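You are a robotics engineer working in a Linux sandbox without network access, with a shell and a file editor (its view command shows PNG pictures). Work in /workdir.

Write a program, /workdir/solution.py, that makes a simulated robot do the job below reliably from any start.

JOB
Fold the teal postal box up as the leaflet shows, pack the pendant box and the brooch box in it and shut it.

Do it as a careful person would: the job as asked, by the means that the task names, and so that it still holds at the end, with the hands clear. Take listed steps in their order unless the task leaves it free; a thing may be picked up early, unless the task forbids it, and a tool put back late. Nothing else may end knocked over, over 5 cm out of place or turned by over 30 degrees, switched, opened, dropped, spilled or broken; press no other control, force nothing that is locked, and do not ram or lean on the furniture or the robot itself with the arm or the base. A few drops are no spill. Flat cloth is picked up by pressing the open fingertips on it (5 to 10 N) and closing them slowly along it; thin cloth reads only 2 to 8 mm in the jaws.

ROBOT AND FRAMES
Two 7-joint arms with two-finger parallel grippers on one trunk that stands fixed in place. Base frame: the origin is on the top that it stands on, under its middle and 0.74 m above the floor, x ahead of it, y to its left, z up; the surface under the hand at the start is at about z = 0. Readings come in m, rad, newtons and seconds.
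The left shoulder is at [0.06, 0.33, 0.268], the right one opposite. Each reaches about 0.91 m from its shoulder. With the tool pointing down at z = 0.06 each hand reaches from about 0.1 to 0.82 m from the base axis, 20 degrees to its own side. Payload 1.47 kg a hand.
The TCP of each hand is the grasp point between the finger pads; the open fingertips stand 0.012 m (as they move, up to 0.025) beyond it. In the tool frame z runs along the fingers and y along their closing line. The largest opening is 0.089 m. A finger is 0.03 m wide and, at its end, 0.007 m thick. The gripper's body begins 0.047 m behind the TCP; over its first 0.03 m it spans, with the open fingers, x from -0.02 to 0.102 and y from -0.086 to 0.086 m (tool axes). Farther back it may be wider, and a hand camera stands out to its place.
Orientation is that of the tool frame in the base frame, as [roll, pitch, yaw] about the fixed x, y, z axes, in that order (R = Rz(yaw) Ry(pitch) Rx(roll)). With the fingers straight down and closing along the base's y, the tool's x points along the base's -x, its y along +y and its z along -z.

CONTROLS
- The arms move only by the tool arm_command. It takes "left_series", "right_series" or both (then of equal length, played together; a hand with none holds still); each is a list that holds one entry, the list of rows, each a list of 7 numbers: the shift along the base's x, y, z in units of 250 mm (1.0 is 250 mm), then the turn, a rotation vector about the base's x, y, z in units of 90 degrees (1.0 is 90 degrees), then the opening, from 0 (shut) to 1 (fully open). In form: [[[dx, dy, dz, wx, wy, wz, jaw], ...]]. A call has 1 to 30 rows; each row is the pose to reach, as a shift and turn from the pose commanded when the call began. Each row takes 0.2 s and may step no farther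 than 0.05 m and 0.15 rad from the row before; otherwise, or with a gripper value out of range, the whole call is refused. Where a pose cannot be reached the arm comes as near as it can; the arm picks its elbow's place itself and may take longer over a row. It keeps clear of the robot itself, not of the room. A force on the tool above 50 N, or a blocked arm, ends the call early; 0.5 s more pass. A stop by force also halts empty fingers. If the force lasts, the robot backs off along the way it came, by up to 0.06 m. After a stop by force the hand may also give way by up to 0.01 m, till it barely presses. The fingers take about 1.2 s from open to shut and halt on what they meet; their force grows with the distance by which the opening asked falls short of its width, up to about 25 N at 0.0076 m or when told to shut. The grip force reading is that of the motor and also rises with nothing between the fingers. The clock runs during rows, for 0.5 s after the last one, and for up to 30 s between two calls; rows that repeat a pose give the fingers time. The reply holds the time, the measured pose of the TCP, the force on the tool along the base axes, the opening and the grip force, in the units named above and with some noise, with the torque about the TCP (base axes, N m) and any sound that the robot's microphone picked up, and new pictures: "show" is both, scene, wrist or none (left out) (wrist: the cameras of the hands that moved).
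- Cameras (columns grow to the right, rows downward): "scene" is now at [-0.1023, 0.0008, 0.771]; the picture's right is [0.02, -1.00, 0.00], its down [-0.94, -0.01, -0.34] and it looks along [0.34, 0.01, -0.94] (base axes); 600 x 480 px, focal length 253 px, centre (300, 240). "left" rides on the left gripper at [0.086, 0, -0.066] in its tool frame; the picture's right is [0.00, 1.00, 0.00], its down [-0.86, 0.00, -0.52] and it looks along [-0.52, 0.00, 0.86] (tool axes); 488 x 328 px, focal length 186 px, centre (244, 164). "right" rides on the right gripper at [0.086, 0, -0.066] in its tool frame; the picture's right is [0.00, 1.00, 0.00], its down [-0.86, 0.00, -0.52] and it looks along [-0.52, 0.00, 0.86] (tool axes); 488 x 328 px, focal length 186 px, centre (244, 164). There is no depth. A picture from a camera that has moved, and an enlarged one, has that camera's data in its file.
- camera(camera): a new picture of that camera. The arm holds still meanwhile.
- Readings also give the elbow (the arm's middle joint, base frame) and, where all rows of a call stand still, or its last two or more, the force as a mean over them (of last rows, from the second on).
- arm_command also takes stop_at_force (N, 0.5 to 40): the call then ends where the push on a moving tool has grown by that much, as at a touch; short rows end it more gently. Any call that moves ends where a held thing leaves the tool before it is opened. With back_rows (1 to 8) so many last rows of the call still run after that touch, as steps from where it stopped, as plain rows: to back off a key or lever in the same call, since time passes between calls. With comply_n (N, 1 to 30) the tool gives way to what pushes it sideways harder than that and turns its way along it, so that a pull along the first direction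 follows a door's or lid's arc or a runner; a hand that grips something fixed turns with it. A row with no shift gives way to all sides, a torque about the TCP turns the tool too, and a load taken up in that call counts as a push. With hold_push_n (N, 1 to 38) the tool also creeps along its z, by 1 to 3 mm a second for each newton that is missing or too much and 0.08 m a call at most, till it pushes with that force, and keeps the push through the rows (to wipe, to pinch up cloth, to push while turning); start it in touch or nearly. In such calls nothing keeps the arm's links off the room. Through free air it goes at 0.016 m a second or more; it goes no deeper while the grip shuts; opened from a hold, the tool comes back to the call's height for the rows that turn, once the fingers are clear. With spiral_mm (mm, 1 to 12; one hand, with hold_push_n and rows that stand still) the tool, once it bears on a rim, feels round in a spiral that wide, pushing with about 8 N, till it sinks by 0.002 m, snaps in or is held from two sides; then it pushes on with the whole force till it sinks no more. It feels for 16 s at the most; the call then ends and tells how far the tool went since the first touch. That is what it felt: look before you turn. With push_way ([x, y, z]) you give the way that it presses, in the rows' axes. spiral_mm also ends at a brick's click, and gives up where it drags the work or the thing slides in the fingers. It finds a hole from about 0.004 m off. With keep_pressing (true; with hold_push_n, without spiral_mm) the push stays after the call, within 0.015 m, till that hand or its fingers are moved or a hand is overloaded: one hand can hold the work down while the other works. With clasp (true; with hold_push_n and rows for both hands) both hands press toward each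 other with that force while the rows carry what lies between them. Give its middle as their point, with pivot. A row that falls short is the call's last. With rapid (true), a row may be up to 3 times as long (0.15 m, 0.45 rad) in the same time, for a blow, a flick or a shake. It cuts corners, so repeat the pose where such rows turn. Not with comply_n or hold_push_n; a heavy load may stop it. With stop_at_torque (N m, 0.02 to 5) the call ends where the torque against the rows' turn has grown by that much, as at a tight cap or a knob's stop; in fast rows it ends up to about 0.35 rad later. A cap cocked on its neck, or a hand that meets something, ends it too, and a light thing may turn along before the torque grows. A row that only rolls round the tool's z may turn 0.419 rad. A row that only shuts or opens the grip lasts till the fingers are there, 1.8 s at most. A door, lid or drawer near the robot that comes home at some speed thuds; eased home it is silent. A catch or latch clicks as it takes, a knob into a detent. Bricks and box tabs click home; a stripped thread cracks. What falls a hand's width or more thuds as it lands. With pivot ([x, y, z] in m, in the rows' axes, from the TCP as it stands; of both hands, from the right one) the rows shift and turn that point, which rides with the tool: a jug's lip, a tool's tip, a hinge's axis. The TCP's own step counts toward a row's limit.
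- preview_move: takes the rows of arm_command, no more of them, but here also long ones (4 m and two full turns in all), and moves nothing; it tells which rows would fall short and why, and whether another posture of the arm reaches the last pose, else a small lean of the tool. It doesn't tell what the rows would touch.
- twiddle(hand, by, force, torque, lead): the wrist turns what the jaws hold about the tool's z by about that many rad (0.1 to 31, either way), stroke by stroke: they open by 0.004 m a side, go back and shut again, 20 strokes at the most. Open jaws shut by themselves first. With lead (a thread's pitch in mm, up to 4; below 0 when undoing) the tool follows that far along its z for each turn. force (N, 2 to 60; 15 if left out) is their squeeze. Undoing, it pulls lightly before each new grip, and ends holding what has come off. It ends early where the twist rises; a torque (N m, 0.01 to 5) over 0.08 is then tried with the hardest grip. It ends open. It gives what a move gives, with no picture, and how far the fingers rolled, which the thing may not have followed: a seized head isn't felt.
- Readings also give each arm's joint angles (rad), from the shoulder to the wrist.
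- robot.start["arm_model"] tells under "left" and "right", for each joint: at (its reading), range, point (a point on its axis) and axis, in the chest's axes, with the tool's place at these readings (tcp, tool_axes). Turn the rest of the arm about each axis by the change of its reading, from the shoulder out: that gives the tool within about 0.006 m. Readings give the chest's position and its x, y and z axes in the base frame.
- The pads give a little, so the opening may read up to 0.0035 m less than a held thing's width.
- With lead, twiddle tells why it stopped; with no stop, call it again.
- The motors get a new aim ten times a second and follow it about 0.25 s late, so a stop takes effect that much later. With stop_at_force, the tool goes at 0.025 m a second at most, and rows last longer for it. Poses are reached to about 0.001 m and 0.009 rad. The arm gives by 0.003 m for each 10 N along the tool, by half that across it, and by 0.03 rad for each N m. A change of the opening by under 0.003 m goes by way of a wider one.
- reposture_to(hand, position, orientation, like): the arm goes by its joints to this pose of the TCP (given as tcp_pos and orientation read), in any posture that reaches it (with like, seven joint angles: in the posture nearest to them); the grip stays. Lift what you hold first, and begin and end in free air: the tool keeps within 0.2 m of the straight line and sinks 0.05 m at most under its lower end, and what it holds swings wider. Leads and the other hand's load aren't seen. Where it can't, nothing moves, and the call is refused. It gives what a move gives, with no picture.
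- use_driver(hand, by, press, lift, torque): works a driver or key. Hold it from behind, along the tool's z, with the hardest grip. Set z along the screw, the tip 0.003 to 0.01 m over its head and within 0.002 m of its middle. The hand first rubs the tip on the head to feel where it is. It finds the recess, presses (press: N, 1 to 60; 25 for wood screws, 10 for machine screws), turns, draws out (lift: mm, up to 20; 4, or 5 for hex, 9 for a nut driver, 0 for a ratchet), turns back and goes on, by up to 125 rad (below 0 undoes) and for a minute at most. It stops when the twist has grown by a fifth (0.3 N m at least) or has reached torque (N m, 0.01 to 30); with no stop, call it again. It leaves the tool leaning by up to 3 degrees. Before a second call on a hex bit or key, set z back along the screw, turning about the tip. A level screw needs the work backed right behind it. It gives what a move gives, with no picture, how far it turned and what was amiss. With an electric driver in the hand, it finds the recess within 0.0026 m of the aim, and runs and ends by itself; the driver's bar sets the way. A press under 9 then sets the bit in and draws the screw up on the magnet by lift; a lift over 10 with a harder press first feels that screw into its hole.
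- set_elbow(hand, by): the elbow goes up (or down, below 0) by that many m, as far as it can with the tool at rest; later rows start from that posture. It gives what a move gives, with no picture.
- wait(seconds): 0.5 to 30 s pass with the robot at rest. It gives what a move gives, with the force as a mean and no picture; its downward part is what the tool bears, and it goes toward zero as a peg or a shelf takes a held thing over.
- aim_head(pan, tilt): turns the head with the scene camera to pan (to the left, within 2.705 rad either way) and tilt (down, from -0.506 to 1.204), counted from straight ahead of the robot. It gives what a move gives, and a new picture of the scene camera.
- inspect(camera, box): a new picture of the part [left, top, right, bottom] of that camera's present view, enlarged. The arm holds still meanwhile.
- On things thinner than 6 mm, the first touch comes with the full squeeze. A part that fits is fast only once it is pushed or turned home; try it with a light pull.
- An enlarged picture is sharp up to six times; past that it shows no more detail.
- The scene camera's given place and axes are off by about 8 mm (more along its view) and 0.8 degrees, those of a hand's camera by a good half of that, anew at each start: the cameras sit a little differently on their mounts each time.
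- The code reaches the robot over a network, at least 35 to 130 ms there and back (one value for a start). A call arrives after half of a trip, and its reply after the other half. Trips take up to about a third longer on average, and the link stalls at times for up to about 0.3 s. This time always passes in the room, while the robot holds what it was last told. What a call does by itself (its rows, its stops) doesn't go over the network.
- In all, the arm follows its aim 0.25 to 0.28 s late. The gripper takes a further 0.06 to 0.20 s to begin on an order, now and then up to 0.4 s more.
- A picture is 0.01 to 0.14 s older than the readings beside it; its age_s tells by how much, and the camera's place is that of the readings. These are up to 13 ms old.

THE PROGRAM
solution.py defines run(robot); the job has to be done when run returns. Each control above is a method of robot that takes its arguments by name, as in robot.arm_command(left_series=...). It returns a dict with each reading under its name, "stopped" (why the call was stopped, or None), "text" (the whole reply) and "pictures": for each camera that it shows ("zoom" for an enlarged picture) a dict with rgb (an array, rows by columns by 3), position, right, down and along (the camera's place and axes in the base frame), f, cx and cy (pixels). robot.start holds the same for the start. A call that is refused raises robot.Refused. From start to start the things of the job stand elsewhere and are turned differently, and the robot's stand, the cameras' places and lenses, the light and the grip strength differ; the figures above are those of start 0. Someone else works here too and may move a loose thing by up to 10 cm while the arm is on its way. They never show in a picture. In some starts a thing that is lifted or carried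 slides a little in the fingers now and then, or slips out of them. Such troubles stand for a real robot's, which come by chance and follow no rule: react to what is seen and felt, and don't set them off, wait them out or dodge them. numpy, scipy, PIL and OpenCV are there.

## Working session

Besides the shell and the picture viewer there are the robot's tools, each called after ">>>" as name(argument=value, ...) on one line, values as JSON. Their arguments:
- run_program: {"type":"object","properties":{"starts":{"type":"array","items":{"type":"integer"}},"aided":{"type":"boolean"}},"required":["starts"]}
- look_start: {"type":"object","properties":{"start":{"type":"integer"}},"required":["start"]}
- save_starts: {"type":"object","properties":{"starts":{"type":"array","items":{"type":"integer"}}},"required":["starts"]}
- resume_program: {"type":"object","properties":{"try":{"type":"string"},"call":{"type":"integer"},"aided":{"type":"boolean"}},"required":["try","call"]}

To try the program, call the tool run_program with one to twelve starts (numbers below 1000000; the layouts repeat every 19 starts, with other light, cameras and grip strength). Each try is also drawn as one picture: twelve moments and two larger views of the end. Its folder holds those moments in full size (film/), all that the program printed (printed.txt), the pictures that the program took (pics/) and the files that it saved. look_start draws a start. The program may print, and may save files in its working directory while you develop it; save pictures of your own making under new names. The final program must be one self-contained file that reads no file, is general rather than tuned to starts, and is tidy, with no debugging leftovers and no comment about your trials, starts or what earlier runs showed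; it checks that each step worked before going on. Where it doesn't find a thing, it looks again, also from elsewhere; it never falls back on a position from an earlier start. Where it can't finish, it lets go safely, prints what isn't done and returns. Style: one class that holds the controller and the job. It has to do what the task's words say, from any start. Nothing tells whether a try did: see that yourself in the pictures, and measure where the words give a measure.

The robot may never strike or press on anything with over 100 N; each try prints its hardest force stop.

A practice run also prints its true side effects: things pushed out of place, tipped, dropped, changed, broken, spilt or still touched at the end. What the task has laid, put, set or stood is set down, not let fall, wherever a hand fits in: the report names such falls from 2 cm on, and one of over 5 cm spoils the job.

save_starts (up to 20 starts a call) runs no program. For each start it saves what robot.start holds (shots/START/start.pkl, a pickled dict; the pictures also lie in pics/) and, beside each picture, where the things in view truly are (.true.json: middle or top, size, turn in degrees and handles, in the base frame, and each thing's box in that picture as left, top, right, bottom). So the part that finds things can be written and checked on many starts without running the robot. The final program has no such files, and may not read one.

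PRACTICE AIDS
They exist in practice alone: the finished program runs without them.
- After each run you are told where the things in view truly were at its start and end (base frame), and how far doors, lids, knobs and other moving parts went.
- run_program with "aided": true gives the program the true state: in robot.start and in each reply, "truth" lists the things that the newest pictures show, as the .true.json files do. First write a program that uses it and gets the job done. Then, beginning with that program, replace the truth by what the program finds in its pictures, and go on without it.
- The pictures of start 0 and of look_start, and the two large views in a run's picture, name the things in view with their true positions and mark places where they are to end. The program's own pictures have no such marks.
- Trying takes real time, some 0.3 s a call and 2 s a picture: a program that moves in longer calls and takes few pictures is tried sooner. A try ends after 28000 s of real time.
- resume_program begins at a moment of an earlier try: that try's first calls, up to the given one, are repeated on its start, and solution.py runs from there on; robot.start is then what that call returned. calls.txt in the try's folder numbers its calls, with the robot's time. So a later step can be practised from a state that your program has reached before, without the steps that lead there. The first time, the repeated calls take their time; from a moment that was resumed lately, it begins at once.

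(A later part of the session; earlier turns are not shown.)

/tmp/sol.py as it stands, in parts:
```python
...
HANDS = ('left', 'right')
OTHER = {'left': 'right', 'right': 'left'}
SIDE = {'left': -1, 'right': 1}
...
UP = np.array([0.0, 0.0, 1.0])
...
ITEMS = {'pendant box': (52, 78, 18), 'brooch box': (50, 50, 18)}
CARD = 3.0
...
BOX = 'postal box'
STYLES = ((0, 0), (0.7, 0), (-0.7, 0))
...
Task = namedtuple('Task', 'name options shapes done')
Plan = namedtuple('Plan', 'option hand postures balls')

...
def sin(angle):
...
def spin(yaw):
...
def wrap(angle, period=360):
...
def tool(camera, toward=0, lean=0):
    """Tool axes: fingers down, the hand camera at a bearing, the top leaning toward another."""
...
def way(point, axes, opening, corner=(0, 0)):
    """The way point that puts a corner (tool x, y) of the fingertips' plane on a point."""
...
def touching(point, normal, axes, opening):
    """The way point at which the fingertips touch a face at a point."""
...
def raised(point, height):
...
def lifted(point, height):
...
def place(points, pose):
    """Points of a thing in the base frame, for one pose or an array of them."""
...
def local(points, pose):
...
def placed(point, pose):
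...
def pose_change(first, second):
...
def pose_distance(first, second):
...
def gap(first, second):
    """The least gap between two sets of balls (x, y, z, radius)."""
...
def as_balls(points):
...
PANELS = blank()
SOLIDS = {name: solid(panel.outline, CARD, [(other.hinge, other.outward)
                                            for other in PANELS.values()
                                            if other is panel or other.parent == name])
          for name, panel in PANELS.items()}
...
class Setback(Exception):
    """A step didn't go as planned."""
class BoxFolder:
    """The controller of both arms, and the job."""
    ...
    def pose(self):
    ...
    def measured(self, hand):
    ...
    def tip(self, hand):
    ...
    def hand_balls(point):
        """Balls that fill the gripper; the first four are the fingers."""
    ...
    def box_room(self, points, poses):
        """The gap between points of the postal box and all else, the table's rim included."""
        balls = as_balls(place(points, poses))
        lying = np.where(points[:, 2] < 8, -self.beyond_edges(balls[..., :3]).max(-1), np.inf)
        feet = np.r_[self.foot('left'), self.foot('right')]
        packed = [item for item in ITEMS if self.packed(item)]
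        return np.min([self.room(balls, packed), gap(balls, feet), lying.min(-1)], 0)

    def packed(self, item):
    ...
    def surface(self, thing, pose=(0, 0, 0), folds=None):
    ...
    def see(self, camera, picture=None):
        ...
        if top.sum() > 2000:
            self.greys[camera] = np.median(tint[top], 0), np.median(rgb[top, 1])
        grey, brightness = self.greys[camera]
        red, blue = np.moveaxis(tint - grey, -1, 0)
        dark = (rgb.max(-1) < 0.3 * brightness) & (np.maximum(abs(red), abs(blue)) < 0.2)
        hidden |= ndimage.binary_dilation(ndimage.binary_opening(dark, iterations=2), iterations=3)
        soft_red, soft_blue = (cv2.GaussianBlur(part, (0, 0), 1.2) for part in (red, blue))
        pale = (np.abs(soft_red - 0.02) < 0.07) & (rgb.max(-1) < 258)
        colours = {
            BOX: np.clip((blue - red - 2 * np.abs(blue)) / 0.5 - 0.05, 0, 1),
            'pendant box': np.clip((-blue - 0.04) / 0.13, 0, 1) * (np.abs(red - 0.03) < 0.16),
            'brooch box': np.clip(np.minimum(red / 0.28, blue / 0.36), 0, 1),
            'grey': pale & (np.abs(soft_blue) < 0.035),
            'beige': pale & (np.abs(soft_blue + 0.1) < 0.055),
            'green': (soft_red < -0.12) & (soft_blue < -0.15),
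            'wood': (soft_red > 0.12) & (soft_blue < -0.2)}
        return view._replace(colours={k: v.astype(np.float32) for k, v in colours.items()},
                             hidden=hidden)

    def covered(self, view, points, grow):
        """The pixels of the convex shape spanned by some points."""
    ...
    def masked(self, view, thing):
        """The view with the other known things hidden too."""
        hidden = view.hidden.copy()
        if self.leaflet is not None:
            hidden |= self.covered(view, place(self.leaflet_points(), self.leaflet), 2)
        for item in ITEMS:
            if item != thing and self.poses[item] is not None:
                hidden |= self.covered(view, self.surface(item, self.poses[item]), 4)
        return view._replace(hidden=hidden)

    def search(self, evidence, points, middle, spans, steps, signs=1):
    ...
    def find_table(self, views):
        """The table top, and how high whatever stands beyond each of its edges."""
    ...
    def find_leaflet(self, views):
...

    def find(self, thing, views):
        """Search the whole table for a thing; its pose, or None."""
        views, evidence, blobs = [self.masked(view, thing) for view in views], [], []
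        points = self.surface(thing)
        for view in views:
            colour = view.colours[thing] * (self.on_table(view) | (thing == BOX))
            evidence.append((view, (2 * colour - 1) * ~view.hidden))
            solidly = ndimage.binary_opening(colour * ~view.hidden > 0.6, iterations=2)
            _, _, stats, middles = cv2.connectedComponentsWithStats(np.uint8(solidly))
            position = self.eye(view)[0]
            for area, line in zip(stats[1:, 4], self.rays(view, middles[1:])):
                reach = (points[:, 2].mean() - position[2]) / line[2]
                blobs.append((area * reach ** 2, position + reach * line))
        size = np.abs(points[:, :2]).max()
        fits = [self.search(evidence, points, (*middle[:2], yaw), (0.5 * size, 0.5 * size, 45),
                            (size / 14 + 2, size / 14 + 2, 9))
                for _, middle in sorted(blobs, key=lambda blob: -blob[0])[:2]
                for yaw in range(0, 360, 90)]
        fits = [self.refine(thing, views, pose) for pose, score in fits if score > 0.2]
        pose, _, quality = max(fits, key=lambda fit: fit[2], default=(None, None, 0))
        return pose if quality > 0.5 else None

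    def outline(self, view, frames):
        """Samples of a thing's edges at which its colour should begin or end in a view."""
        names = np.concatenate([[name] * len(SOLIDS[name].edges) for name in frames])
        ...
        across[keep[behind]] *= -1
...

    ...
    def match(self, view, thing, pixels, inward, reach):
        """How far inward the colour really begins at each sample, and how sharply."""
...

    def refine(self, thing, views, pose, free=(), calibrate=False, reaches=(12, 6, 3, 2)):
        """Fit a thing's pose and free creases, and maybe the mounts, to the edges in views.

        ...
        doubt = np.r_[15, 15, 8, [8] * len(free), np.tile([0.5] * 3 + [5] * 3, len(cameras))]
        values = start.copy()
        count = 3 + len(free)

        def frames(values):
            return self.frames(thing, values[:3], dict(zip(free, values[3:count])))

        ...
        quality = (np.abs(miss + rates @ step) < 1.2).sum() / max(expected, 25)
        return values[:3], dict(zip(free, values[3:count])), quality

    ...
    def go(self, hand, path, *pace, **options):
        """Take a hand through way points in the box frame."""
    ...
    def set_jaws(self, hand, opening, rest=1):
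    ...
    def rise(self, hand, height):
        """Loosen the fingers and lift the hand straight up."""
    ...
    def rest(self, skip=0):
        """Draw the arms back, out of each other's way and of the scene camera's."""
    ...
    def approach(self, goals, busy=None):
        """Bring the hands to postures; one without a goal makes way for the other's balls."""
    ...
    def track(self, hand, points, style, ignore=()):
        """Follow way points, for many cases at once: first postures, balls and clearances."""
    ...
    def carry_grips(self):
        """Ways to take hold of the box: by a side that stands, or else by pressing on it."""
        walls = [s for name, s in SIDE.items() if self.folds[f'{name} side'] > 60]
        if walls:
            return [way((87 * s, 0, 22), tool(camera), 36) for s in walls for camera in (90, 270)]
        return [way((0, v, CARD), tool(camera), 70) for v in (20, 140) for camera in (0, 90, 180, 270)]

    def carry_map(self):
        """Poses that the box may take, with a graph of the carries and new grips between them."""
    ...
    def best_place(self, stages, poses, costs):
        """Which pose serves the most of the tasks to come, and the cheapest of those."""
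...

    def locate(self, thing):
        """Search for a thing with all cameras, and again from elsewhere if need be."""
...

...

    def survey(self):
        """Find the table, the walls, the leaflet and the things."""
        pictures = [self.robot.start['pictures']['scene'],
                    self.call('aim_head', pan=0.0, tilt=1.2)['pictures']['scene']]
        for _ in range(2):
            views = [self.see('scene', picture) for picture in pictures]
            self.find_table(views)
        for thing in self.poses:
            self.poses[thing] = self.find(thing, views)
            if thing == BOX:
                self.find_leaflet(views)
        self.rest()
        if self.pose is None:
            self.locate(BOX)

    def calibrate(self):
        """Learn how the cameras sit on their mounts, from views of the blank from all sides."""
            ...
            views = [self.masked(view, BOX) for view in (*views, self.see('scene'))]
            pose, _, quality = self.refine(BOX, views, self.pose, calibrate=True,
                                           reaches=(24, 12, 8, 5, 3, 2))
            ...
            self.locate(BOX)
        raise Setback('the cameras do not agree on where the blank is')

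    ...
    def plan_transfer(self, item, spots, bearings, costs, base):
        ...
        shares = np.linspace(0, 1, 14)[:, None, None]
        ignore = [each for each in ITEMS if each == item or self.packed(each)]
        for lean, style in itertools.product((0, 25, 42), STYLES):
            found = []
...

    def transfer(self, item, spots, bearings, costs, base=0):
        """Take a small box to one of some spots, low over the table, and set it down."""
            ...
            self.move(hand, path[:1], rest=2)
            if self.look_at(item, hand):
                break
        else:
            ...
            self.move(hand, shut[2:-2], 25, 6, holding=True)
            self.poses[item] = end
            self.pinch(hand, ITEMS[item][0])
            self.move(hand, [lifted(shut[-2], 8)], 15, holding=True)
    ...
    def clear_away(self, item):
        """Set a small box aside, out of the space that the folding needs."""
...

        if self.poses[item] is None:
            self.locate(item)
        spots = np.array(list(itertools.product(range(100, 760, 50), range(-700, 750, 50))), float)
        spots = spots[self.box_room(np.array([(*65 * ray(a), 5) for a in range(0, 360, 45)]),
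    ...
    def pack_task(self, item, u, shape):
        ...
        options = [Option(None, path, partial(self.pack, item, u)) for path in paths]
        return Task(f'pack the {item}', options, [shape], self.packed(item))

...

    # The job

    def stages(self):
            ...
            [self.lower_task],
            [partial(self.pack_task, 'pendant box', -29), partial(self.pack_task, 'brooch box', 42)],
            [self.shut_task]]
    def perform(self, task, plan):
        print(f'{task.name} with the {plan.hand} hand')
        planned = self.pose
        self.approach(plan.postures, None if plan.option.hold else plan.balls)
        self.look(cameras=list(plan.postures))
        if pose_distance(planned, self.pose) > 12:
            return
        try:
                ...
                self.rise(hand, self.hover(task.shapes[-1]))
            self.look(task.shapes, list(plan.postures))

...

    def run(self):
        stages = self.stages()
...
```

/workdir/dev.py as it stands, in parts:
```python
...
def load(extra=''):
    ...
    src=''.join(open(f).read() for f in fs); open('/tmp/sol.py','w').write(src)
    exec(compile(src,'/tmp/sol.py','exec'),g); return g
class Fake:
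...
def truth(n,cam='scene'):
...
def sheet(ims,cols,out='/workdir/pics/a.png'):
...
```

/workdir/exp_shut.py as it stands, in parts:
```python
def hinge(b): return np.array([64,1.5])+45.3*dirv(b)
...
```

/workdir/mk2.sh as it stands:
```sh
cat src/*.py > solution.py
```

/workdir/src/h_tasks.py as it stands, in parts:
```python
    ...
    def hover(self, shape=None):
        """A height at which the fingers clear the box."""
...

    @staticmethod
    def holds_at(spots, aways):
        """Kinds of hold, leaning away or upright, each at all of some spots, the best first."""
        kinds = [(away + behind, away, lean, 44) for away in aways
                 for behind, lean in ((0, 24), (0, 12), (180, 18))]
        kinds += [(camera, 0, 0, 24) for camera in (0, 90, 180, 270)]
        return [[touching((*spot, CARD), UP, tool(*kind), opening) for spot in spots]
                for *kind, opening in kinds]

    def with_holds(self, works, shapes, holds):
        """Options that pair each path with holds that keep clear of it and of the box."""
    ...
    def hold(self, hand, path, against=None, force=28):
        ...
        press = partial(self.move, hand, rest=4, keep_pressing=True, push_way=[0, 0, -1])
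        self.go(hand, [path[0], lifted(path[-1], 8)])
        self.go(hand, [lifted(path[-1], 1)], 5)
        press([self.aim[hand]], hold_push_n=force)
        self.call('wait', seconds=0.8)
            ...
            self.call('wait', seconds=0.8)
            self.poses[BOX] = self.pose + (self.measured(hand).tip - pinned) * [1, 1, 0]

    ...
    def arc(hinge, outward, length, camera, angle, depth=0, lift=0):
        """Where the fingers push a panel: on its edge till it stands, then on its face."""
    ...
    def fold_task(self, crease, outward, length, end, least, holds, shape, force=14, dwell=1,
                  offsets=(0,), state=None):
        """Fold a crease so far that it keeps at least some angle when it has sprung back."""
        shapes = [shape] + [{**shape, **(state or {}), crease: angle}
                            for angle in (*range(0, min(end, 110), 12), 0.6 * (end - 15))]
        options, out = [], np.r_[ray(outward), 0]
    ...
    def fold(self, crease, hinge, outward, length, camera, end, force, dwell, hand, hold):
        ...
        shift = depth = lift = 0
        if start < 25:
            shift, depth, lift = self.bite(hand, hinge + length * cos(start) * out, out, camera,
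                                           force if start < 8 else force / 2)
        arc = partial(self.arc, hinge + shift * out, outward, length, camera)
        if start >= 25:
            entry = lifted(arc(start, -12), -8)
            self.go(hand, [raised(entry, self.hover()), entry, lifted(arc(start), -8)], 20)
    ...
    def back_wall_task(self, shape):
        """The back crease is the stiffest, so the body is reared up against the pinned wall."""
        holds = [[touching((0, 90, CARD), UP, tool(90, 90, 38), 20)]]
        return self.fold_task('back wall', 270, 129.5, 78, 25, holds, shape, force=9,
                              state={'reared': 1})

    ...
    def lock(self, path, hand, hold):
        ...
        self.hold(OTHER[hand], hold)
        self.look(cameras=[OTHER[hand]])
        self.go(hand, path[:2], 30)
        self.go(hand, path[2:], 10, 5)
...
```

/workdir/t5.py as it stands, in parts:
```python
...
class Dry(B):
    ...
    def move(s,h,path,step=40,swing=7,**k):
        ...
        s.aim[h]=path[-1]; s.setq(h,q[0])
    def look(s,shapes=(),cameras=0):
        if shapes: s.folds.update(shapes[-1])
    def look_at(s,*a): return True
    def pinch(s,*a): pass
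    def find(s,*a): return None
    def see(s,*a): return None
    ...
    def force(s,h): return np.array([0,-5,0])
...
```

```bash
cd /workdir; python -c "
from dev import *; import cv2
ims=[cv2.imread(f'runs/055_start18/pics/{n}.png')[...,::-1] for n in ['049_left','070_left','071_scene','099_left']]
sheet(ims,2)
im=ims[1]; print(im[::40,::60,0])
"
```

```text
[[212 200 170 145 153 171 179 139  80]
 [157 202 177 148 151 165 186 153 144]
 [138 216 190 147 162 162 204 181 186]
 [152 215 213 184 255 207 210 194 197]
 [148 158 213 214 255 227 209 204 204]
 [141 176 219 202 212 221 212 211 205]
 [146 144 188 217 160 164 165 115 144]
 [100 121  16 208 142  92  21 154 161]
 [127  26  15 184 247  93  25  30 165]]
```

View /workdir/pics/a.png

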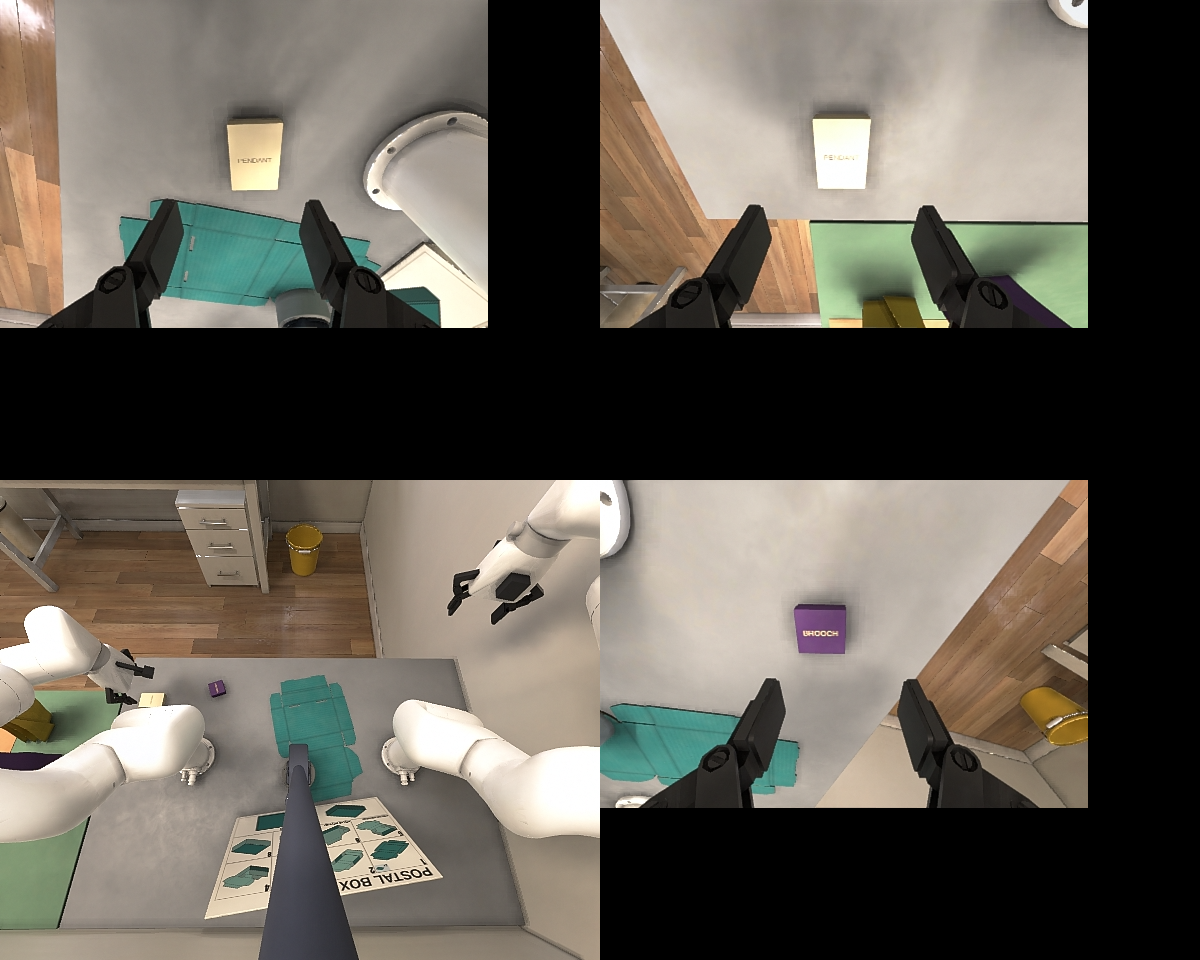

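```bash
cd /workdir; cp -r src old/src_055; python - <<'EOF'
import re
def sub(f,a,b,n=1):
    s=open(f).read(); assert s.count(a)>=1,(f,a); 
    if n: assert s.count(a)==n,(f,a,s.count(a))
    open(f,'w').write(s.replace(a,b))
def cut(f,a,b,new):
    s=open(f).read(); i=s.index(a); j=s.index(b,i) if b else len(s); open(f,'w').write(s[:i]+new+s[j:])
A,C,D,E,F,G,H,I=[f'src/{n}.py' for n in 'a_head c_arms d_shape e_vision f_motion g_plan h_tasks i_job'.split()]
sub(A,"Plan = namedtuple","Fit = namedtuple('Fit', 'quality pose shape')\nPlan = namedtuple")
# contents
cut(C,"        packed = [item for item in ITEMS if self.packed(item)]\n        return np.min([self.room(balls, packed)",None,
'''        return np.min([self.room(balls, self.contents()), gap(balls, feet), lying.min(-1)], 0)

''')
sub(D,"    @staticmethod\n    def shows_face",'''    def contents(self):
        """The small boxes that lie in the postal box, clear of where its wings and flap go."""
        return [item for item in ITEMS
                if self.poses[item] is not None and self.folds['inner wall'] > 60
                and (np.abs(local(self.surface(item, self.poses[item]), self.pose)[:, :2])
                     < (76, 48)).all()]

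    def note(self, thing, pose):
        """Note a thing's new pose; what is packed goes along with the postal box."""
        for item in self.contents() if thing == BOX else ():
            x, y, yaw = self.poses[item]
            self.poses[item] = (place(local(np.array([(x, y, 0)]), self.pose), pose)[0]
                                + (yaw + pose[2] - self.pose[2]) * UP)
        self.poses[thing] = pose

    @staticmethod
    def shows_face''')
sub(G,"        packed = [item for item in ITEMS if self.packed(item)]\n","        packed = self.contents()\n",2)
sub(G,'''        walls = [s for name, s in SIDE.items() if self.folds[f'{name} side'] > 60]
        if walls:
            return [way((87 * s, 0, 22), tool(camera), 36) for s in walls for camera in (90, 270)]
''','''        walls = [s for name, s in SIDE.items() if self.folds[f'{name} side'] > 60]
        axes, origin = self.frames(BOX, (0, 0, 0))['floor']
        if walls:
            return [way(origin + axes @ (87 * s, 0, 22), tool(camera), 36)
                    for s in walls for camera in (90, 270)]
''')
# vision
sub(E,"        colours = {\n",'''        green = rgb[..., 1]
        glare = picture['rgb'][..., :2].min(-1) > 251
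        dimmest = ndimage.minimum_filter(green, 7)
        glare = np.maximum(glare, ndimage.binary_dilation(glare, iterations=2)
                           * (green - dimmest) / (262 - dimmest))
        cream = np.clip((-blue - 0.04) / 0.13, 0, 1) * (np.abs(red - 0.03) < 0.16)
        colours = {
''')
sub(E,"np.clip((-blue - 0.04) / 0.13, 0, 1) * (np.abs(red - 0.03) < 0.16),\n","np.maximum(cream, glare),\n")
sub(E,"        return view._replace(hidden=hidden)\n",'''        if thing != BOX and self.pose is not None:
            for name, (axes, origin) in self.frames(BOX, self.pose).items():
                points = SOLIDS[name].edges[:, :3] @ axes.T + origin
                if points[:, 2].max() > 15:
                    hidden |= self.covered(view, points, 1)
        return view._replace(hidden=hidden)
''')
cut(E,"    def find(self, thing, views):","        points = self.surface(thing)\n",'''    def guesses(self, thing, views):
        """Rough poses, anywhere on the table, at which a thing covers its colour in views."""
        evidence, blobs = [], []
''')
cut(E,"        fits = [self.refine(thing, views, pose) for","    def outline",'''        return [pose for pose, score in fits if score > 0.2]

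''')
cut(E,"    def refine(","        values = start.copy()",'''    def refine(self, thing, views, pose, shape=None, free=(), cameras=(), reaches=(14, 7, 3, 2)):
        """Fit a thing's pose, its free creases and some cameras' mounts to the edges in views.

        The fit's quality is the share of the edges that were met.
        """
        shape = shape or self.folds
        start = np.r_[pose, [shape[name] for name in free], np.zeros(6 * len(cameras))]
        doubt = np.r_[15, 15, 8, [8] * len(free), np.tile([0.5] * 3 + [5] * 3, len(cameras))]
''')
sub(E,"return self.frames(thing, values[:3], dict(zip(free, values[3:count])))","return self.frames(thing, values[:3], {**shape, **dict(zip(free, values[3:count]))})")
cut(E,"        return values[:3], dict(zip(free",None,'''        return Fit(quality, values[:3], {**shape, **dict(zip(free, values[3:count]))})

    def support(self, views, pose, shape):
        """How well the views bear out the postal box in a pose and shape."""
        frames, total = self.frames(BOX, pose, shape), 0
        for view in views:
            _, _, pixels, inward = self.outline(view, frames)
            total += (np.minimum(self.match(view, BOX, pixels, inward, 1.5)[1], 0.4) - 0.15).sum()
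        return total

    def fits(self, thing, views, pose, shapes):
        """A thing fitted from a pose: the box in its likeliest shape, on its floor and reared."""
        if thing != BOX:
            return [self.refine(thing, views, pose)]
        fits = []
        for reared in (0, 1) if shapes[-1]['back wall'] > 15 else (0,):
            some = [{**shape, 'reared': reared} for shape in shapes]
            near = self.refine(BOX, views, pose, some[-1]).pose
            shape = max(some, key=partial(self.support, views, near))
            free = [name for name in list(PANELS)[1:] if max(each[name] for each in some) > 3]
            fits.append(self.refine(BOX, views, near, shape, free))
        return fits

    def find(self, thing, views, shapes=(), anywhere=True):
        """Seek a thing where it was, else anywhere, and note what is found; whether it was."""
        views, shapes = [self.masked(view, thing) for view in views], shapes or [self.folds]
        fits = [Fit(0, None, None)]
        if self.poses[thing] is not None:
            fits += self.fits(thing, views, self.poses[thing], shapes)
        if anywhere and max(fit.quality for fit in fits) < 0.6:
            fits += [fit for pose in self.guesses(thing, views)
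                     for fit in self.fits(thing, views, pose, shapes)]
        best = max(fits, key=lambda fit: fit.quality)
        self.dev(thing, best)
        if best.quality > 0.5:
            self.note(thing, best.pose)
            self.folds = best.shape
        return best.quality > 0.5

''')
# tasks
sub(H,'''        self.go(hand, [path[0], lifted(path[-1], 8)])
        self.go(hand, [lifted(path[-1], 1)], 5)
''','''        self.go(hand, path[:1])
        self.go(hand, [lifted(path[-1], 8)], 14)
        self.go(hand, [lifted(path[-1], -force / 6)], 4)
''')
sub(H,'''                  offsets=(0,), state=None):
        """Fold a crease so far that it keeps at least some angle when it has sprung back."""
        shapes = [shape] + [{**shape, **(state or {}), crease: angle}
''','''                  offsets=(0,)):
        """Fold a crease so far that it keeps at least some angle when it has sprung back."""
        reared = float(PANELS[crease].hinge[1] > 60)
        shapes = [shape] + [{**shape, 'reared': reared, crease: angle}
''')
sub(H,'''        return self.fold_task('back wall', 270, 129.5, 78, 25, holds, shape, force=9,
                              state={'reared': 1})''','''        return self.fold_task('back wall', 270, 129.5, 88, 25, holds, shape, force=9, dwell=8)''')
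sub(H,"        if start < 25:\n","        low = length * sin(start) < 18\n        if low:\n")
sub(H,"        if start >= 25:\n","        if not low:\n")
sub(H,"        self.look(cameras=[OTHER[hand]])\n","        self.find(BOX, self.views(), anywhere=False)\n")
sub(H,"            self.poses[BOX] = self.pose + (self.measured(hand).tip - pinned) * [1, 1, 0]","            self.note(BOX, self.pose + (self.measured(hand).tip - pinned) * [1, 1, 0])")
# job
cut(I,"    def locate(","    def survey(",'''    def views(self, cameras=('scene', *HANDS)):
        return [self.see(camera) for camera in cameras]

    def head_view(self, pan):
        return self.see('scene', self.call('aim_head', pan=pan, tilt=1.2)['pictures']['scene'])

    def look(self, thing=BOX, shapes=(), **cameras):
        """Bring a thing's pose up to date, if need be by searching from elsewhere.

        Gives how far it is from where it was thought to be; no end far if the arms had to move.
        """
        thought = self.poses[thing]
        if self.find(thing, self.views(**cameras), shapes):
            return np.inf if thought is None else pose_distance(thought, self.poses[thing])
        for skip in range(0, 10, 2):
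            self.rest(skip)
            views = [self.head_view(pan) for pan in ((0.6, -0.6, 0.0) if skip else (0.0,))]
            if self.find(thing, views + self.views(HANDS), shapes):
                return np.inf
        raise Setback(f'the {thing} is not to be seen')

''')
cut(I,"        pictures = [self.robot.start","    def calibrate(",'''        pictures = [self.robot.start['pictures']['scene'],
                    self.call('aim_head', pan=0.0, tilt=1.2)['pictures']['scene']]
        for _ in range(2):
            views = [self.see('scene', picture) for picture in pictures]
            self.find_table(views)
        self.find(BOX, views)
        self.find_leaflet(views)
        for item in ITEMS:
            self.find(item, views)
        self.rest()
        if self.pose is None:
            self.look()

''')
cut(I,"            pose, _, quality = self.refine(BOX, views, self.pose, calibrate","        raise Setback('the cameras",'''            fit = self.refine(BOX, views, self.pose, cameras=list(self.mounts),
                              reaches=(24, 12, 8, 5, 3, 2))
            self.dev('calibrated', fit)
            if fit.quality > 0.7:
                self.note(BOX, fit.pose)
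                views = [self.see('scene'), views[0]]
                self.find_table(views)
                self.find_leaflet(views)
                return
            self.mounts = {camera: np.zeros(6) for camera in self.mounts}
            self.look()
''')
sub(I,"        ignore = [each for each in ITEMS if each == item or self.packed(each)]\n","        ignore = [item, *self.contents()]\n")
cut(I,"    def look_at(","    def transfer(","")
sub(I,"            if self.look_at(item, hand):\n","            if self.look(item, cameras=[hand]) < 4:\n")
sub(I,"            self.look_at(item, hand)\n","            self.look(item, cameras=[hand])\n")
sub(I,"            self.poses[item] = end\n","            self.note(item, end)\n")
sub(I,'''        if self.poses[item] is None:
            self.locate(item)
''',"        self.look(item, cameras=['scene'])\n")
sub(I,"[shape], self.packed(item))","[shape], item in self.contents())")
cut(I,"        for item in ITEMS:\n            seen =","    # The job",'''        for item in set(ITEMS) - set(self.contents()):
            self.find(item, self.views(['scene']))
        poses, grips, graph = self.carry_map()
        count, flat = len(poses), grips[0][1].tip[2] <= CARD
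        here = pose_distance(poses, self.pose).argmin()
        target = self.best_place(stages, poses, dijkstra(graph, False, here)[:count])
        print('   shift from', self.pose.round(), 'to', poses[target].round())
        costs, onward = dijkstra(graph, False, target, return_predecessors=True)
        for _ in range(16):
            if pose_distance(self.pose, poses[target]) < (12 if flat else 7):
                return
            detours = np.tile(pose_distance(poses, self.pose), len(grips))
            scores = np.where(detours < 45, 3 * detours + costs[count:], np.inf)
            for node in count + np.argsort(scores)[:min(np.isfinite(scores).sum(), 60)]:
                (hand, grip), leg = grips[node // count - 1], []
                while node >= count:
                    leg.append(poses[node % count])
                    node = onward[node]
                if self.carry(hand, grip, np.array(leg[len(leg) > 1:]), flat):
                    break
            else:
                raise Setback('the box cannot be carried on from here')

    def carry(self, hand, grip, leg, flat):
        """Slide the box through poses, as far as one grip allows; whether it allows any."""
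        ends = [placed(point, self.pose[None]) for point in (raised(grip, self.hover()), grip)]
        first, balls, room = self.track(hand, ends + [placed(grip, pose[None]) for pose in leg],
                                        STYLES[0], self.contents())
        if room[0, :3].min() < 4 or pose_distance(self.pose, leg[-1]) < 5:
            return False
        # Pressed card slips under the fingers, so it is drawn in short pulls.
        fine = (room[0, 2:] > 4) & (pose_distance(leg, self.pose) < (130 if flat else np.inf))
        leg = leg[:max(np.cumprod(fine).sum(), 1)]
        self.approach({hand: first[0]}, balls[0, :len(leg) + 2])
        if self.look() > 12:
            return True
        try:
            self.go(hand, [raised(grip, self.hover()), lifted(grip, 8 if flat else 45)])
            self.go(hand, [lifted(grip, -2 if flat else 1)], 5 if flat else 12)
            if flat:
                self.move(hand, [self.aim[hand]], rest=3, hold_push_n=12)
                self.move(hand, [placed(grip, pose) for pose in leg], 12, 4, hold_push_n=12)
            else:
                self.pinch(hand, CARD)
                shut = lifted(grip, 1)._replace(opening=0)
                self.move(hand, [placed(shut, pose) for pose in leg], 16, 5, rest=1, holding=True)
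                self.set_jaws(hand, grip.opening)
            self.note(BOX, self.pose + pose_change(self.pose, leg[-1]) * (0.6 if flat else 1))
        finally:
            self.rise(hand, self.hover())
            self.look()
        return True

''')
sub(I,"'pendant box', -29), partial(self.pack_task, 'brooch box', 42)","'pendant box', -30), partial(self.pack_task, 'brooch box', 44)")
cut(I,"        planned = self.pose\n","        try:\n            plan.option",'''        self.approach(plan.postures, None if plan.option.hold else plan.balls)
        if self.look() > 12:
            return
''')
sub(I,"self.look(task.shapes, list(plan.postures))","self.look(BOX, task.shapes)")
sub(I,'''            for item in ITEMS:
                self.clear_away(item)
''','''            for item in ITEMS:
                self.persist(self.clear_away, item)
''')
sub(I,"    def run(self):",'''    @staticmethod
    def persist(step, *arguments):
        """Do a step that helps the job, with a few tries; the job may also do without it."""
        for _ in range(4):
            try:
                return step(*arguments)
            except Setback as setback:
                print(f'  setback: {setback}')

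    def run(self):''')
EOF
cat > src/z_dev.py <<'EOF'


SHORT = {'left side': 'ls', 'right side': 'rs', 'left front ear': 'lfe', 'right front ear': 'rfe', 'left back ear': 'lbe',
         'right back ear': 'rbe', 'front wall': 'fw', 'wall top': 'wt', 'inner wall': 'iw', 'back wall': 'bw', 'lid': 'lid',
         'left wing': 'lw', 'right wing': 'rw', 'flap': 'fl'}
import builtins, os
LOG = open('log.txt', 'w')
def log(*a, show=False):
    builtins.print(*a, file=LOG, flush=True)
    if show: builtins.print(*a)
def print(*a): log(*a, show=' with the ' not in str(a[0]) and 'shift' not in str(a[0]))
_call = BoxFolder.call
def call(self, control, **arguments):
    reply = _call(self, control, **arguments)
    self.count = getattr(self, 'count', 0) + 1
    if not hasattr(self, 'truth'): self.truth = {}
    if control not in ('camera', 'aim_head'): self.truth = {}
    for t in reply.get('truth') or []:
        if control in ('camera', 'aim_head'):
            self.truth[t['name'].replace('teal postal box', '').strip().replace('lid ', '') or BOX] = t
    if reply.get('stopped'):
        log('   STOP', self.count, reply['stopped'][:70], self.reading['left_force'], self.reading['right_force'], show='held thing' not in reply['stopped'])
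    for line in reply['text'].split('\n'):
        if 'heard' in line or 'fell short' in line: log('   !', self.count, line[:120], show='click' not in line)
    if control == 'arm_command' and self.pose is not None:
        h = 'left' if 'left_series' in arguments else 'right'
        builtins.print(self.count, h[0], self.tip(h), f'w{self.measured(h).opening:.0f}', self.force('left'), self.force('right'), file=TRACE, flush=True)
    return reply
TRACE = open('trace.txt', 'w')
def dev(self, thing, fit):
    T = getattr(self, 'truth', {}); q, pose, folds = fit
    out = f'   [{getattr(self, "count", 0)}] {thing[:7]} q{q:.2f}'
    if pose is None: return log(out)
    out += ' %.0f,%.0f,%.0f' % tuple(pose)
    if thing in ITEMS:
        t = T.get(thing)
        if t: out += ' err %.1f %.1f %.1f' % tuple(np.r_[pose[:2] - np.array(t['centre'][:2]) * 1000, wrap(pose[2] - t['yaw'], 90)])
        return log(out)
    if BOX in T:
        yaw = T[BOX]['yaw']; flat = not T[BOX].get('tilt')
        cs = [np.array(T[k]['pivot'][:2]) * 1000 - spin(yaw)[:2, :2] @ m for k, m in
              (('back wall', (0, 64)), ('front wall', (0, -64)), ('left side', (-86.5, 0)), ('right side', (86.5, 0))) if k in T and (flat or k == 'back wall')]
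        if flat: cs.append(np.array(T[BOX]['centre'][:2]) * 1000)
        else: out += f' tilt{T[BOX]["tilt"]:.0f}'
        if cs: out += ' err ' + ' '.join(f'{x:.1f}' for x in np.r_[(pose[:2] - np.mean(cs, 0)) @ spin(yaw)[:2, :2], wrap(pose[2] - yaw)])
    last = self.__dict__.setdefault('last', {})
    for k, a in folds.items():
        t = T.get(k, {}).get('now', np.nan)
        if k in SHORT and (abs(a - last.get(k, 0)) > 6 or abs(a - t) > 7):
            out += f' {SHORT[k]}={a:.0f}' + (f'({t:.0f})' if abs(a - t) > 1.5 else '' if t == t else '?'); last[k] = a
    log(out + (' reared' if folds['reared'] else ''))
BoxFolder.call, BoxFolder.dev = call, dev
np.set_printoptions(precision=1, suppress=True, linewidth=200)
EOF
python - <<'EOF'
s=open('/workdir/t5.py').read()
s=s.replace("""    def look(s,shapes=(),cameras=0):
        if shapes: s.folds.update(shapes[-1])
    def look_at(s,*a): return True
""","""    def look(s,thing=0,shapes=(),cameras=0):
        if shapes: s.folds=dict(shapes[-1])
        return 0
""").replace("def find(s,*a):","def find(s,*a,**k):")
open('/workdir/t5.py','w').write(s)
s=open('/workdir/dev.py').read()
s=s.replace("g); return g","g); g['BoxFolder'].dev=lambda *a:None; return g")
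open('/workdir/dev.py','w').write(s)
EOF
grep -n "packed(" src/*.py; cat t3.py; export OMP_NUM_THREADS=1 OPENBLAS_NUM_THREADS=1; sh mk2.sh; timeout 500 python t5.py 3 18
```

```text
from dev import *; import cv2
S=load(); ims=[]; W={}
for n in IDS:
    t0=time.time(); r=Fake(n); T=truth(n); g=S['BoxFolder'](r); p=r.start['pictures']['scene']; v=g.see('scene',p)
    g.find_table([v]); v=g.see('scene',p); g.poses['postal box']=g.find('postal box',[v]); t1=time.time()
    def err(k,pose,per=360,off=0):
        if pose is None: return 'NONE'
        if k not in T: return '?'+str(pose)
        d=pose-np.r_[np.array(T[k]['centre'][:2])*1000+off,T[k]['yaw']]; d[2]=S['wrap'](d[2],per); return d
    e=err('teal postal box',g.pose)
    tp=np.r_[np.array(T['teal postal box']['centre'][:2])*1000,T['teal postal box']['yaw']]
    g.find_leaflet([v])
    for k in S['ITEMS']: g.poses[k]=g.find(k,[v])
    lf=None if g.leaflet is None else g.leaflet+np.r_[S['ray'](g.leaflet[2]+90)*96.5,0]
    print(n,g.table,g.edge_heights//1000,'box',e,'leaf',err('postal box leaflet',lf,180),'p',err('pendant box',g.poses['pendant box'],180),'b',err('brooch box',g.poses['brooch box'],90),f'{t1-t0:.1f} {time.time()-t1:.1f}')
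    W[n]=dict(table=g.table,edge_heights=g.edge_heights,leaflet=g.leaflet,poses={**g.poses,**{k:np.r_[np.array(T[k]['centre'][:2])*1000,T[k]['yaw']] for k in S['ITEMS']}})
    if n in(0,3,6,7,8,9):
        im=p['rgb'].copy(); im[v.hidden]//=2
        for P in (S['place'](np.array([[600,400,0],[-600,400,0],[-600,-400,0],[600,-400,0]]),g.table),S['place'](np.array([[210,0,0],[-210,0,0],[-210,134,265],[210,134,265]]),g.leaflet)):
            cv2.polylines(im,[g.project(v,P).round().astype('i4')],True,(255,0,0))
        ims.append(im)
sheet(ims,3); pickle.dump(W,open('worlds.pkl','wb'))
===== 3 [237.5 264.2 210.6]
    pendant box [470. 318. 102.] -> [700. 400.  90.]
    brooch box [77. 84. 82.] -> [550. 200. 180.]
   shift from [238. 264. 211.] to [388. 239.  81.]
   shift from [388. 239.  81.] to [313. 189. 121.]
  setback: there is no place where the next step can be done
  setback: there is no place where the next step can be done
  setback: there is no place where the next step can be done
  setback: there is no place where the next step can be done
  setback: there is no place where the next step can be done
  setback: there is no place where the next step can be done
  setback: there is no place where the next step can be done
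  setback: there is no place where the next step can be done
  setback: there is no place where the next step can be done
   FAILED could not fold the back wall 81s
===== 18 [198.3 -43.  101.7]
    pendant box [ 240. -261. -153.] -> [ 350.  500. -180.]
    brooch box [301. 280.  22.] -> [300. 400.   0.]
   shift from [198. -43. 102.] to [273.  32. 122.]
  setback: there is no place where the next step can be done
  setback: there is no place where the next step can be done
  setback: there is no place where the next step can be done
  setback: there is no place where the next step can be done
  setback: there is no place where the next step can be done
  setback: there is no place where the next step can be done
  setback: there is no place where the next step can be done
  setback: there is no place where the next step can be done
  setback: there is no place where the next step can be done
   FAILED could not fold the back wall 51s
```

```bash
cd /workdir; cat t6.py; export OMP_NUM_THREADS=1 OPENBLAS_NUM_THREADS=1; cat > /tmp/x.py <<'EOF'
import sys; sys.path.insert(0,'/workdir')
from dev import *
S=load(); globals().update(S); W=pickle.load(open('/workdir/worlds.pkl','rb'))
g=BoxFolder(Fake(18)); g.__dict__.update(W[18])
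sh={**g.folds,'front wall':90,'wall top':85,'inner wall':95,**{f'{n} {p}':90 for n in SIDE for p in('side','front ear','back ear')}}
for lean,cam in ((38,90),(45,90),(38,270),(45,270)):
  h=touching((0,90,3),UP,tool(cam,90,lean),20)
  print('hold',lean,cam,[round(float(gap(g.hand_balls(h),as_balls(g.surface(BOX,folds={**sh,'reared':1,'back wall':a})[g.surface(BOX,folds={**sh,'reared':1,'back wall':a})[:,2]>14])))) for a in (0,44,78,88)],(g.hand_balls(h)[4:]@[0,0,1,-1]).min())
  for c in (270,90):
    print([ (a,round(float(gap(g.hand_balls(h),g.hand_balls(g.arc(np.array([0,64,0]),270,129.5,c,a))))),round(float(gap(g.hand_balls(raised(h,100)),g.hand_balls(g.arc(np.array([0,64,0]),270,129.5,c,a)))))) for a in (70,78,84,88)])
EOF
python /tmp/x.py
```

```text
from dev import *
S=load(); W=pickle.load(open('worlds.pkl','rb')); g=S['BoxFolder'](Fake(18)); g.__dict__.update(W[18])
shape=dict(g.folds)
d=lambda w:(int(round(np.degrees(np.arctan2(w.axes[1,0],w.axes[0,0])))),int(round(np.degrees(np.arccos(-w.axes[2,2].clip(-1,1))))))
for st in g.stages():
    t0=time.time(); ts=[b(dict(shape)) for b in st]
    for t in ts[:1]+ts[2:3]: print(t.name,t.done,f'{time.time()-t0:.1f}s',len(t.options),[(d(o.path[0])[0],)+(d(o.hold[1])+tuple(int(x) for x in o.hold[1].tip[:2]) if o.hold else ()) for o in t.options[:12]])
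    for t in ts: shape.update({k:v for k,v in t.shapes[-1].items() if v!=t.shapes[0][k]})
hold 38 90 [19, 7, 9, -7] 16.123681698811424
[(70, 80, 35), (78, 63, 21), (84, 50, 10), (88, 41, 3)]
[(70, 40, -19), (78, 39, -31), (84, 36, -37), (88, 30, -43)]
hold 45 90 [21, 8, 11, 8] 0.7144664684918922
[(70, 95, 51), (78, 78, 37), (84, 65, 27), (88, 56, 19)]
[(70, 54, -2), (78, 50, -15), (84, 48, -24), (88, 46, -28)]
hold 38 270 [19, 7, -9, -4] 36.78750282464786
[(70, 33, -14), (78, 17, -30), (84, 4, -41), (88, -4, -46)]
[(70, 19, -33), (78, 17, -33), (84, 4, -39), (88, -4, -38)]
hold 45 270 [21, 8, -5, -3] 33.790367901871775
[(70, 47, 4), (78, 34, -12), (84, 22, -23), (88, 13, -31)]
[(70, 17, -38), (78, 23, -39), (84, 22, -31), (88, 13, -35)]
```

```bash
cd /workdir; cat > ed.py <<'EOF'
"edit helpers"
def sub(f,a,b,n=1):
    s=open(f).read(); assert s.count(a)>=1,(f,a)
    if n: assert s.count(a)==n,(f,a,s.count(a))
    open(f,'w').write(s.replace(a,b))
def cut(f,a,b,new):
    s=open(f).read(); i=s.index(a); j=s.index(b,i) if b else len(s); open(f,'w').write(s[:i]+new+s[j:])
A,B,C,D,E,F,G,H,I,Z=[f'/workdir/src/{n}.py' for n in 'a_head b_class c_arms d_shape e_vision f_motion g_plan h_tasks i_job z_dev'.split()]
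EOF
python - <<'EOF'
from ed import *
sub(H,"touching((0, 90, CARD), UP, tool(90, 90, 38), 20)","touching((0, 95, CARD), UP, tool(90, 90, 38), 20)")
sub(H,"129.5, 88, 25","129.5, 84, 25")
EOF
export OMP_NUM_THREADS=1 OPENBLAS_NUM_THREADS=1; sh mk2.sh; (timeout 570 python t5.py 18 3 0 1 2 4 5 6 7 > /tmp/d1.txt 2>&1 &) ; (timeout 570 python t5.py 8 9 10 11 12 13 14 16 17 > /tmp/d2.txt 2>&1 &) ; sleep 1; echo ok
```

```text
ok
```

>>> run_program(starts=[18], aided=true)

```text
start 18: the program ran to its end; ended at 646 s after 390 calls; force stops 1, the hardest at 55 N; side effects: none; picture: runs/056_start18/film.png
truly, at the start (base frame, m): teal postal box middle [0.188, -0.045, 0.002], turned 101.0 degrees; pendant box middle [0.24, -0.261, 0.009], turned -153.0 degrees; teal postal box inside top [0.186, -0.045, 0.003], turned 101.0 degrees; brooch box middle [0.301, 0.28, 0.009], turned 22.0 degrees; teal postal box left front ear middle [0.297, -0.135, 0.002], turned to -0.0 degrees (shut 90.0, open 0.0); teal postal box inner wall middle [0.324, -0.018, 0.002], turned to -0.0 degrees (shut 90.0, open 0.0); teal postal box right front ear middle [0.255, 0.079, 0.002], turned to -0.0 degrees (shut 90.0, open 0.0); teal postal box wall top middle [0.299, -0.023, 0.002], turned to -0.0 degrees (shut 90.0, open 0.0); teal postal box front wall middle [0.273, -0.028, 0.002], turned to -0.0 degrees (shut 90.0, open 0.0); teal postal box left side middle [0.209, -0.152, 0.002], turned to 0.0 degrees (shut 90.0, open 0.0); teal postal box right side middle [0.167, 0.062, 0.002], turned to 0.0 degrees (shut 90.0, open 0.0); teal postal box left back ear middle [0.125, -0.169, 0.002], turned to 0.0 degrees (shut 90.0, open 0.0); teal postal box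 back wall middle [0.103, -0.062, 0.002], turned to -0.0 degrees (shut 90.0, open 0.0); teal postal box right back ear middle [0.082, 0.045, 0.002], turned to 0.0 degrees (shut 90.0, open 0.0)
truly, at the end (base frame, m): teal postal box middle [0.29, -0.178, 0.002], turned 12.0 degrees; pendant box middle [0.25, 0.5, 0.009], turned 180.0 degrees; teal postal box inside top [0.289, -0.176, 0.003], turned 12.0 degrees; brooch box middle [0.299, 0.401, 0.009], turned 45.0 degrees; teal postal box wall top middle [0.302, -0.238, 0.047], turned to 82.9 degrees (shut 90.0, open 0.0); teal postal box front wall middle [0.303, -0.241, 0.024], turned to 89.4 degrees (shut 90.0, open 0.0); teal postal box inner wall middle [0.301, -0.234, 0.025], turned to 96.1 degrees (shut 90.0, open 0.0); teal postal box right front ear middle [0.359, -0.226, 0.025], turned to 89.6 degrees (shut 90.0, open 0.0); teal postal box left front ear middle [0.245, -0.25, 0.025], turned to 89.6 degrees (shut 90.0, open 0.0); teal postal box right side middle [0.375, -0.161, 0.024], turned to 88.8 degrees (shut 90.0, open 0.0); teal postal box left side middle [0.204, -0.196, 0.024], turned to 88.8 degrees (shut 90.0, open 0.0); teal postal box lid flap middle [0.246, 0.036, 0.096], turned to 0.1 degrees (shut 90.0, open 0.0); teal postal box right back ear middle [0.338, -0.105, 0.024], turned to 87.3 degrees (shut 90.0, open 0.0); teal postal box left back ear middle [0.217, -0.13, 0.024], turned to 88.6 degrees (shut 90.0, open 0.0); teal postal box back wall middle [0.273, -0.096, 0.014], turned to 31.9 degrees (shut 90.0, open 0.0); teal postal box lid middle [0.259, -0.028, 0.056], turned to -0.5 degrees (shut 90.0, open 0.0)
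truly, parts that move: teal postal box left front ear turns from 90 (shut) to 0 (open) degrees: -0 at the start, -10.1 to 139.8 on the way, 89.6 at the end; teal postal box inner wall turns from 90 (shut) to 0 (open) degrees: -0 at the start, -0 to 108.8 on the way, 96.1 at the end; teal postal box right front ear turns from 90 (shut) to 0 (open) degrees: -0 at the start, -9.9 to 139.5 on the way, 89.6 at the end; teal postal box wall top turns from 90 (shut) to 0 (open) degrees: -0 at the start, -0 to 97 on the way, 82.9 at the end; teal postal box front wall turns from 90 (shut) to 0 (open) degrees: -0 at the start, -0 to 90.6 on the way, 89.4 at the end; teal postal box left side turns from 90 (shut) to 0 (open) degrees: 0 at the start, 0 to 139.3 on the way, 88.8 at the end; teal postal box right side turns from 90 (shut) to 0 (open) degrees: 0 at the start, 0 to 139.2 on the way, 88.8 at the end; teal postal box left back ear turns from 90 (shut) to 0 (open) degrees: 0 at the start, -10.1 to 169.8 on the way, 88.6 at the end
   STOP 159 stopped in row 5 (left hand): the force on the tool passed its limit a [-2.5, 5.6, 14.5] [0.0, 0.4, -0.5]
  setback: the right hand was stopped: stopped in row 5 (left hand): the force on the tool passed its limit at 55 N (the readings are from after the stop); the commanded pose is now the measured one
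  setback: there is no place where the next step can be done
  setback: there is no place where the next step can be done
  setback: there is no place where the next step can be done
  setback: there is no place where the next step can be done
  setback: there is no place where the next step can be done
  setback: there is no place where the next step can be done
  setback: there is no place where the next step can be done
  setback: there is no place where the next step can be done
  setback: there is no place where the next step can be done
  setback: there is no place where the next step can be done
  setback: there is no place where the next step can be done
  setback: there is no place where the next step can be done
  setback: there is no place where the next step can be done
  setback: there is no place where the next step can be done
  setback: there is no place where the next step can be done
Not done: could not fold the left wing and fold the right wing and fold the flap.
```

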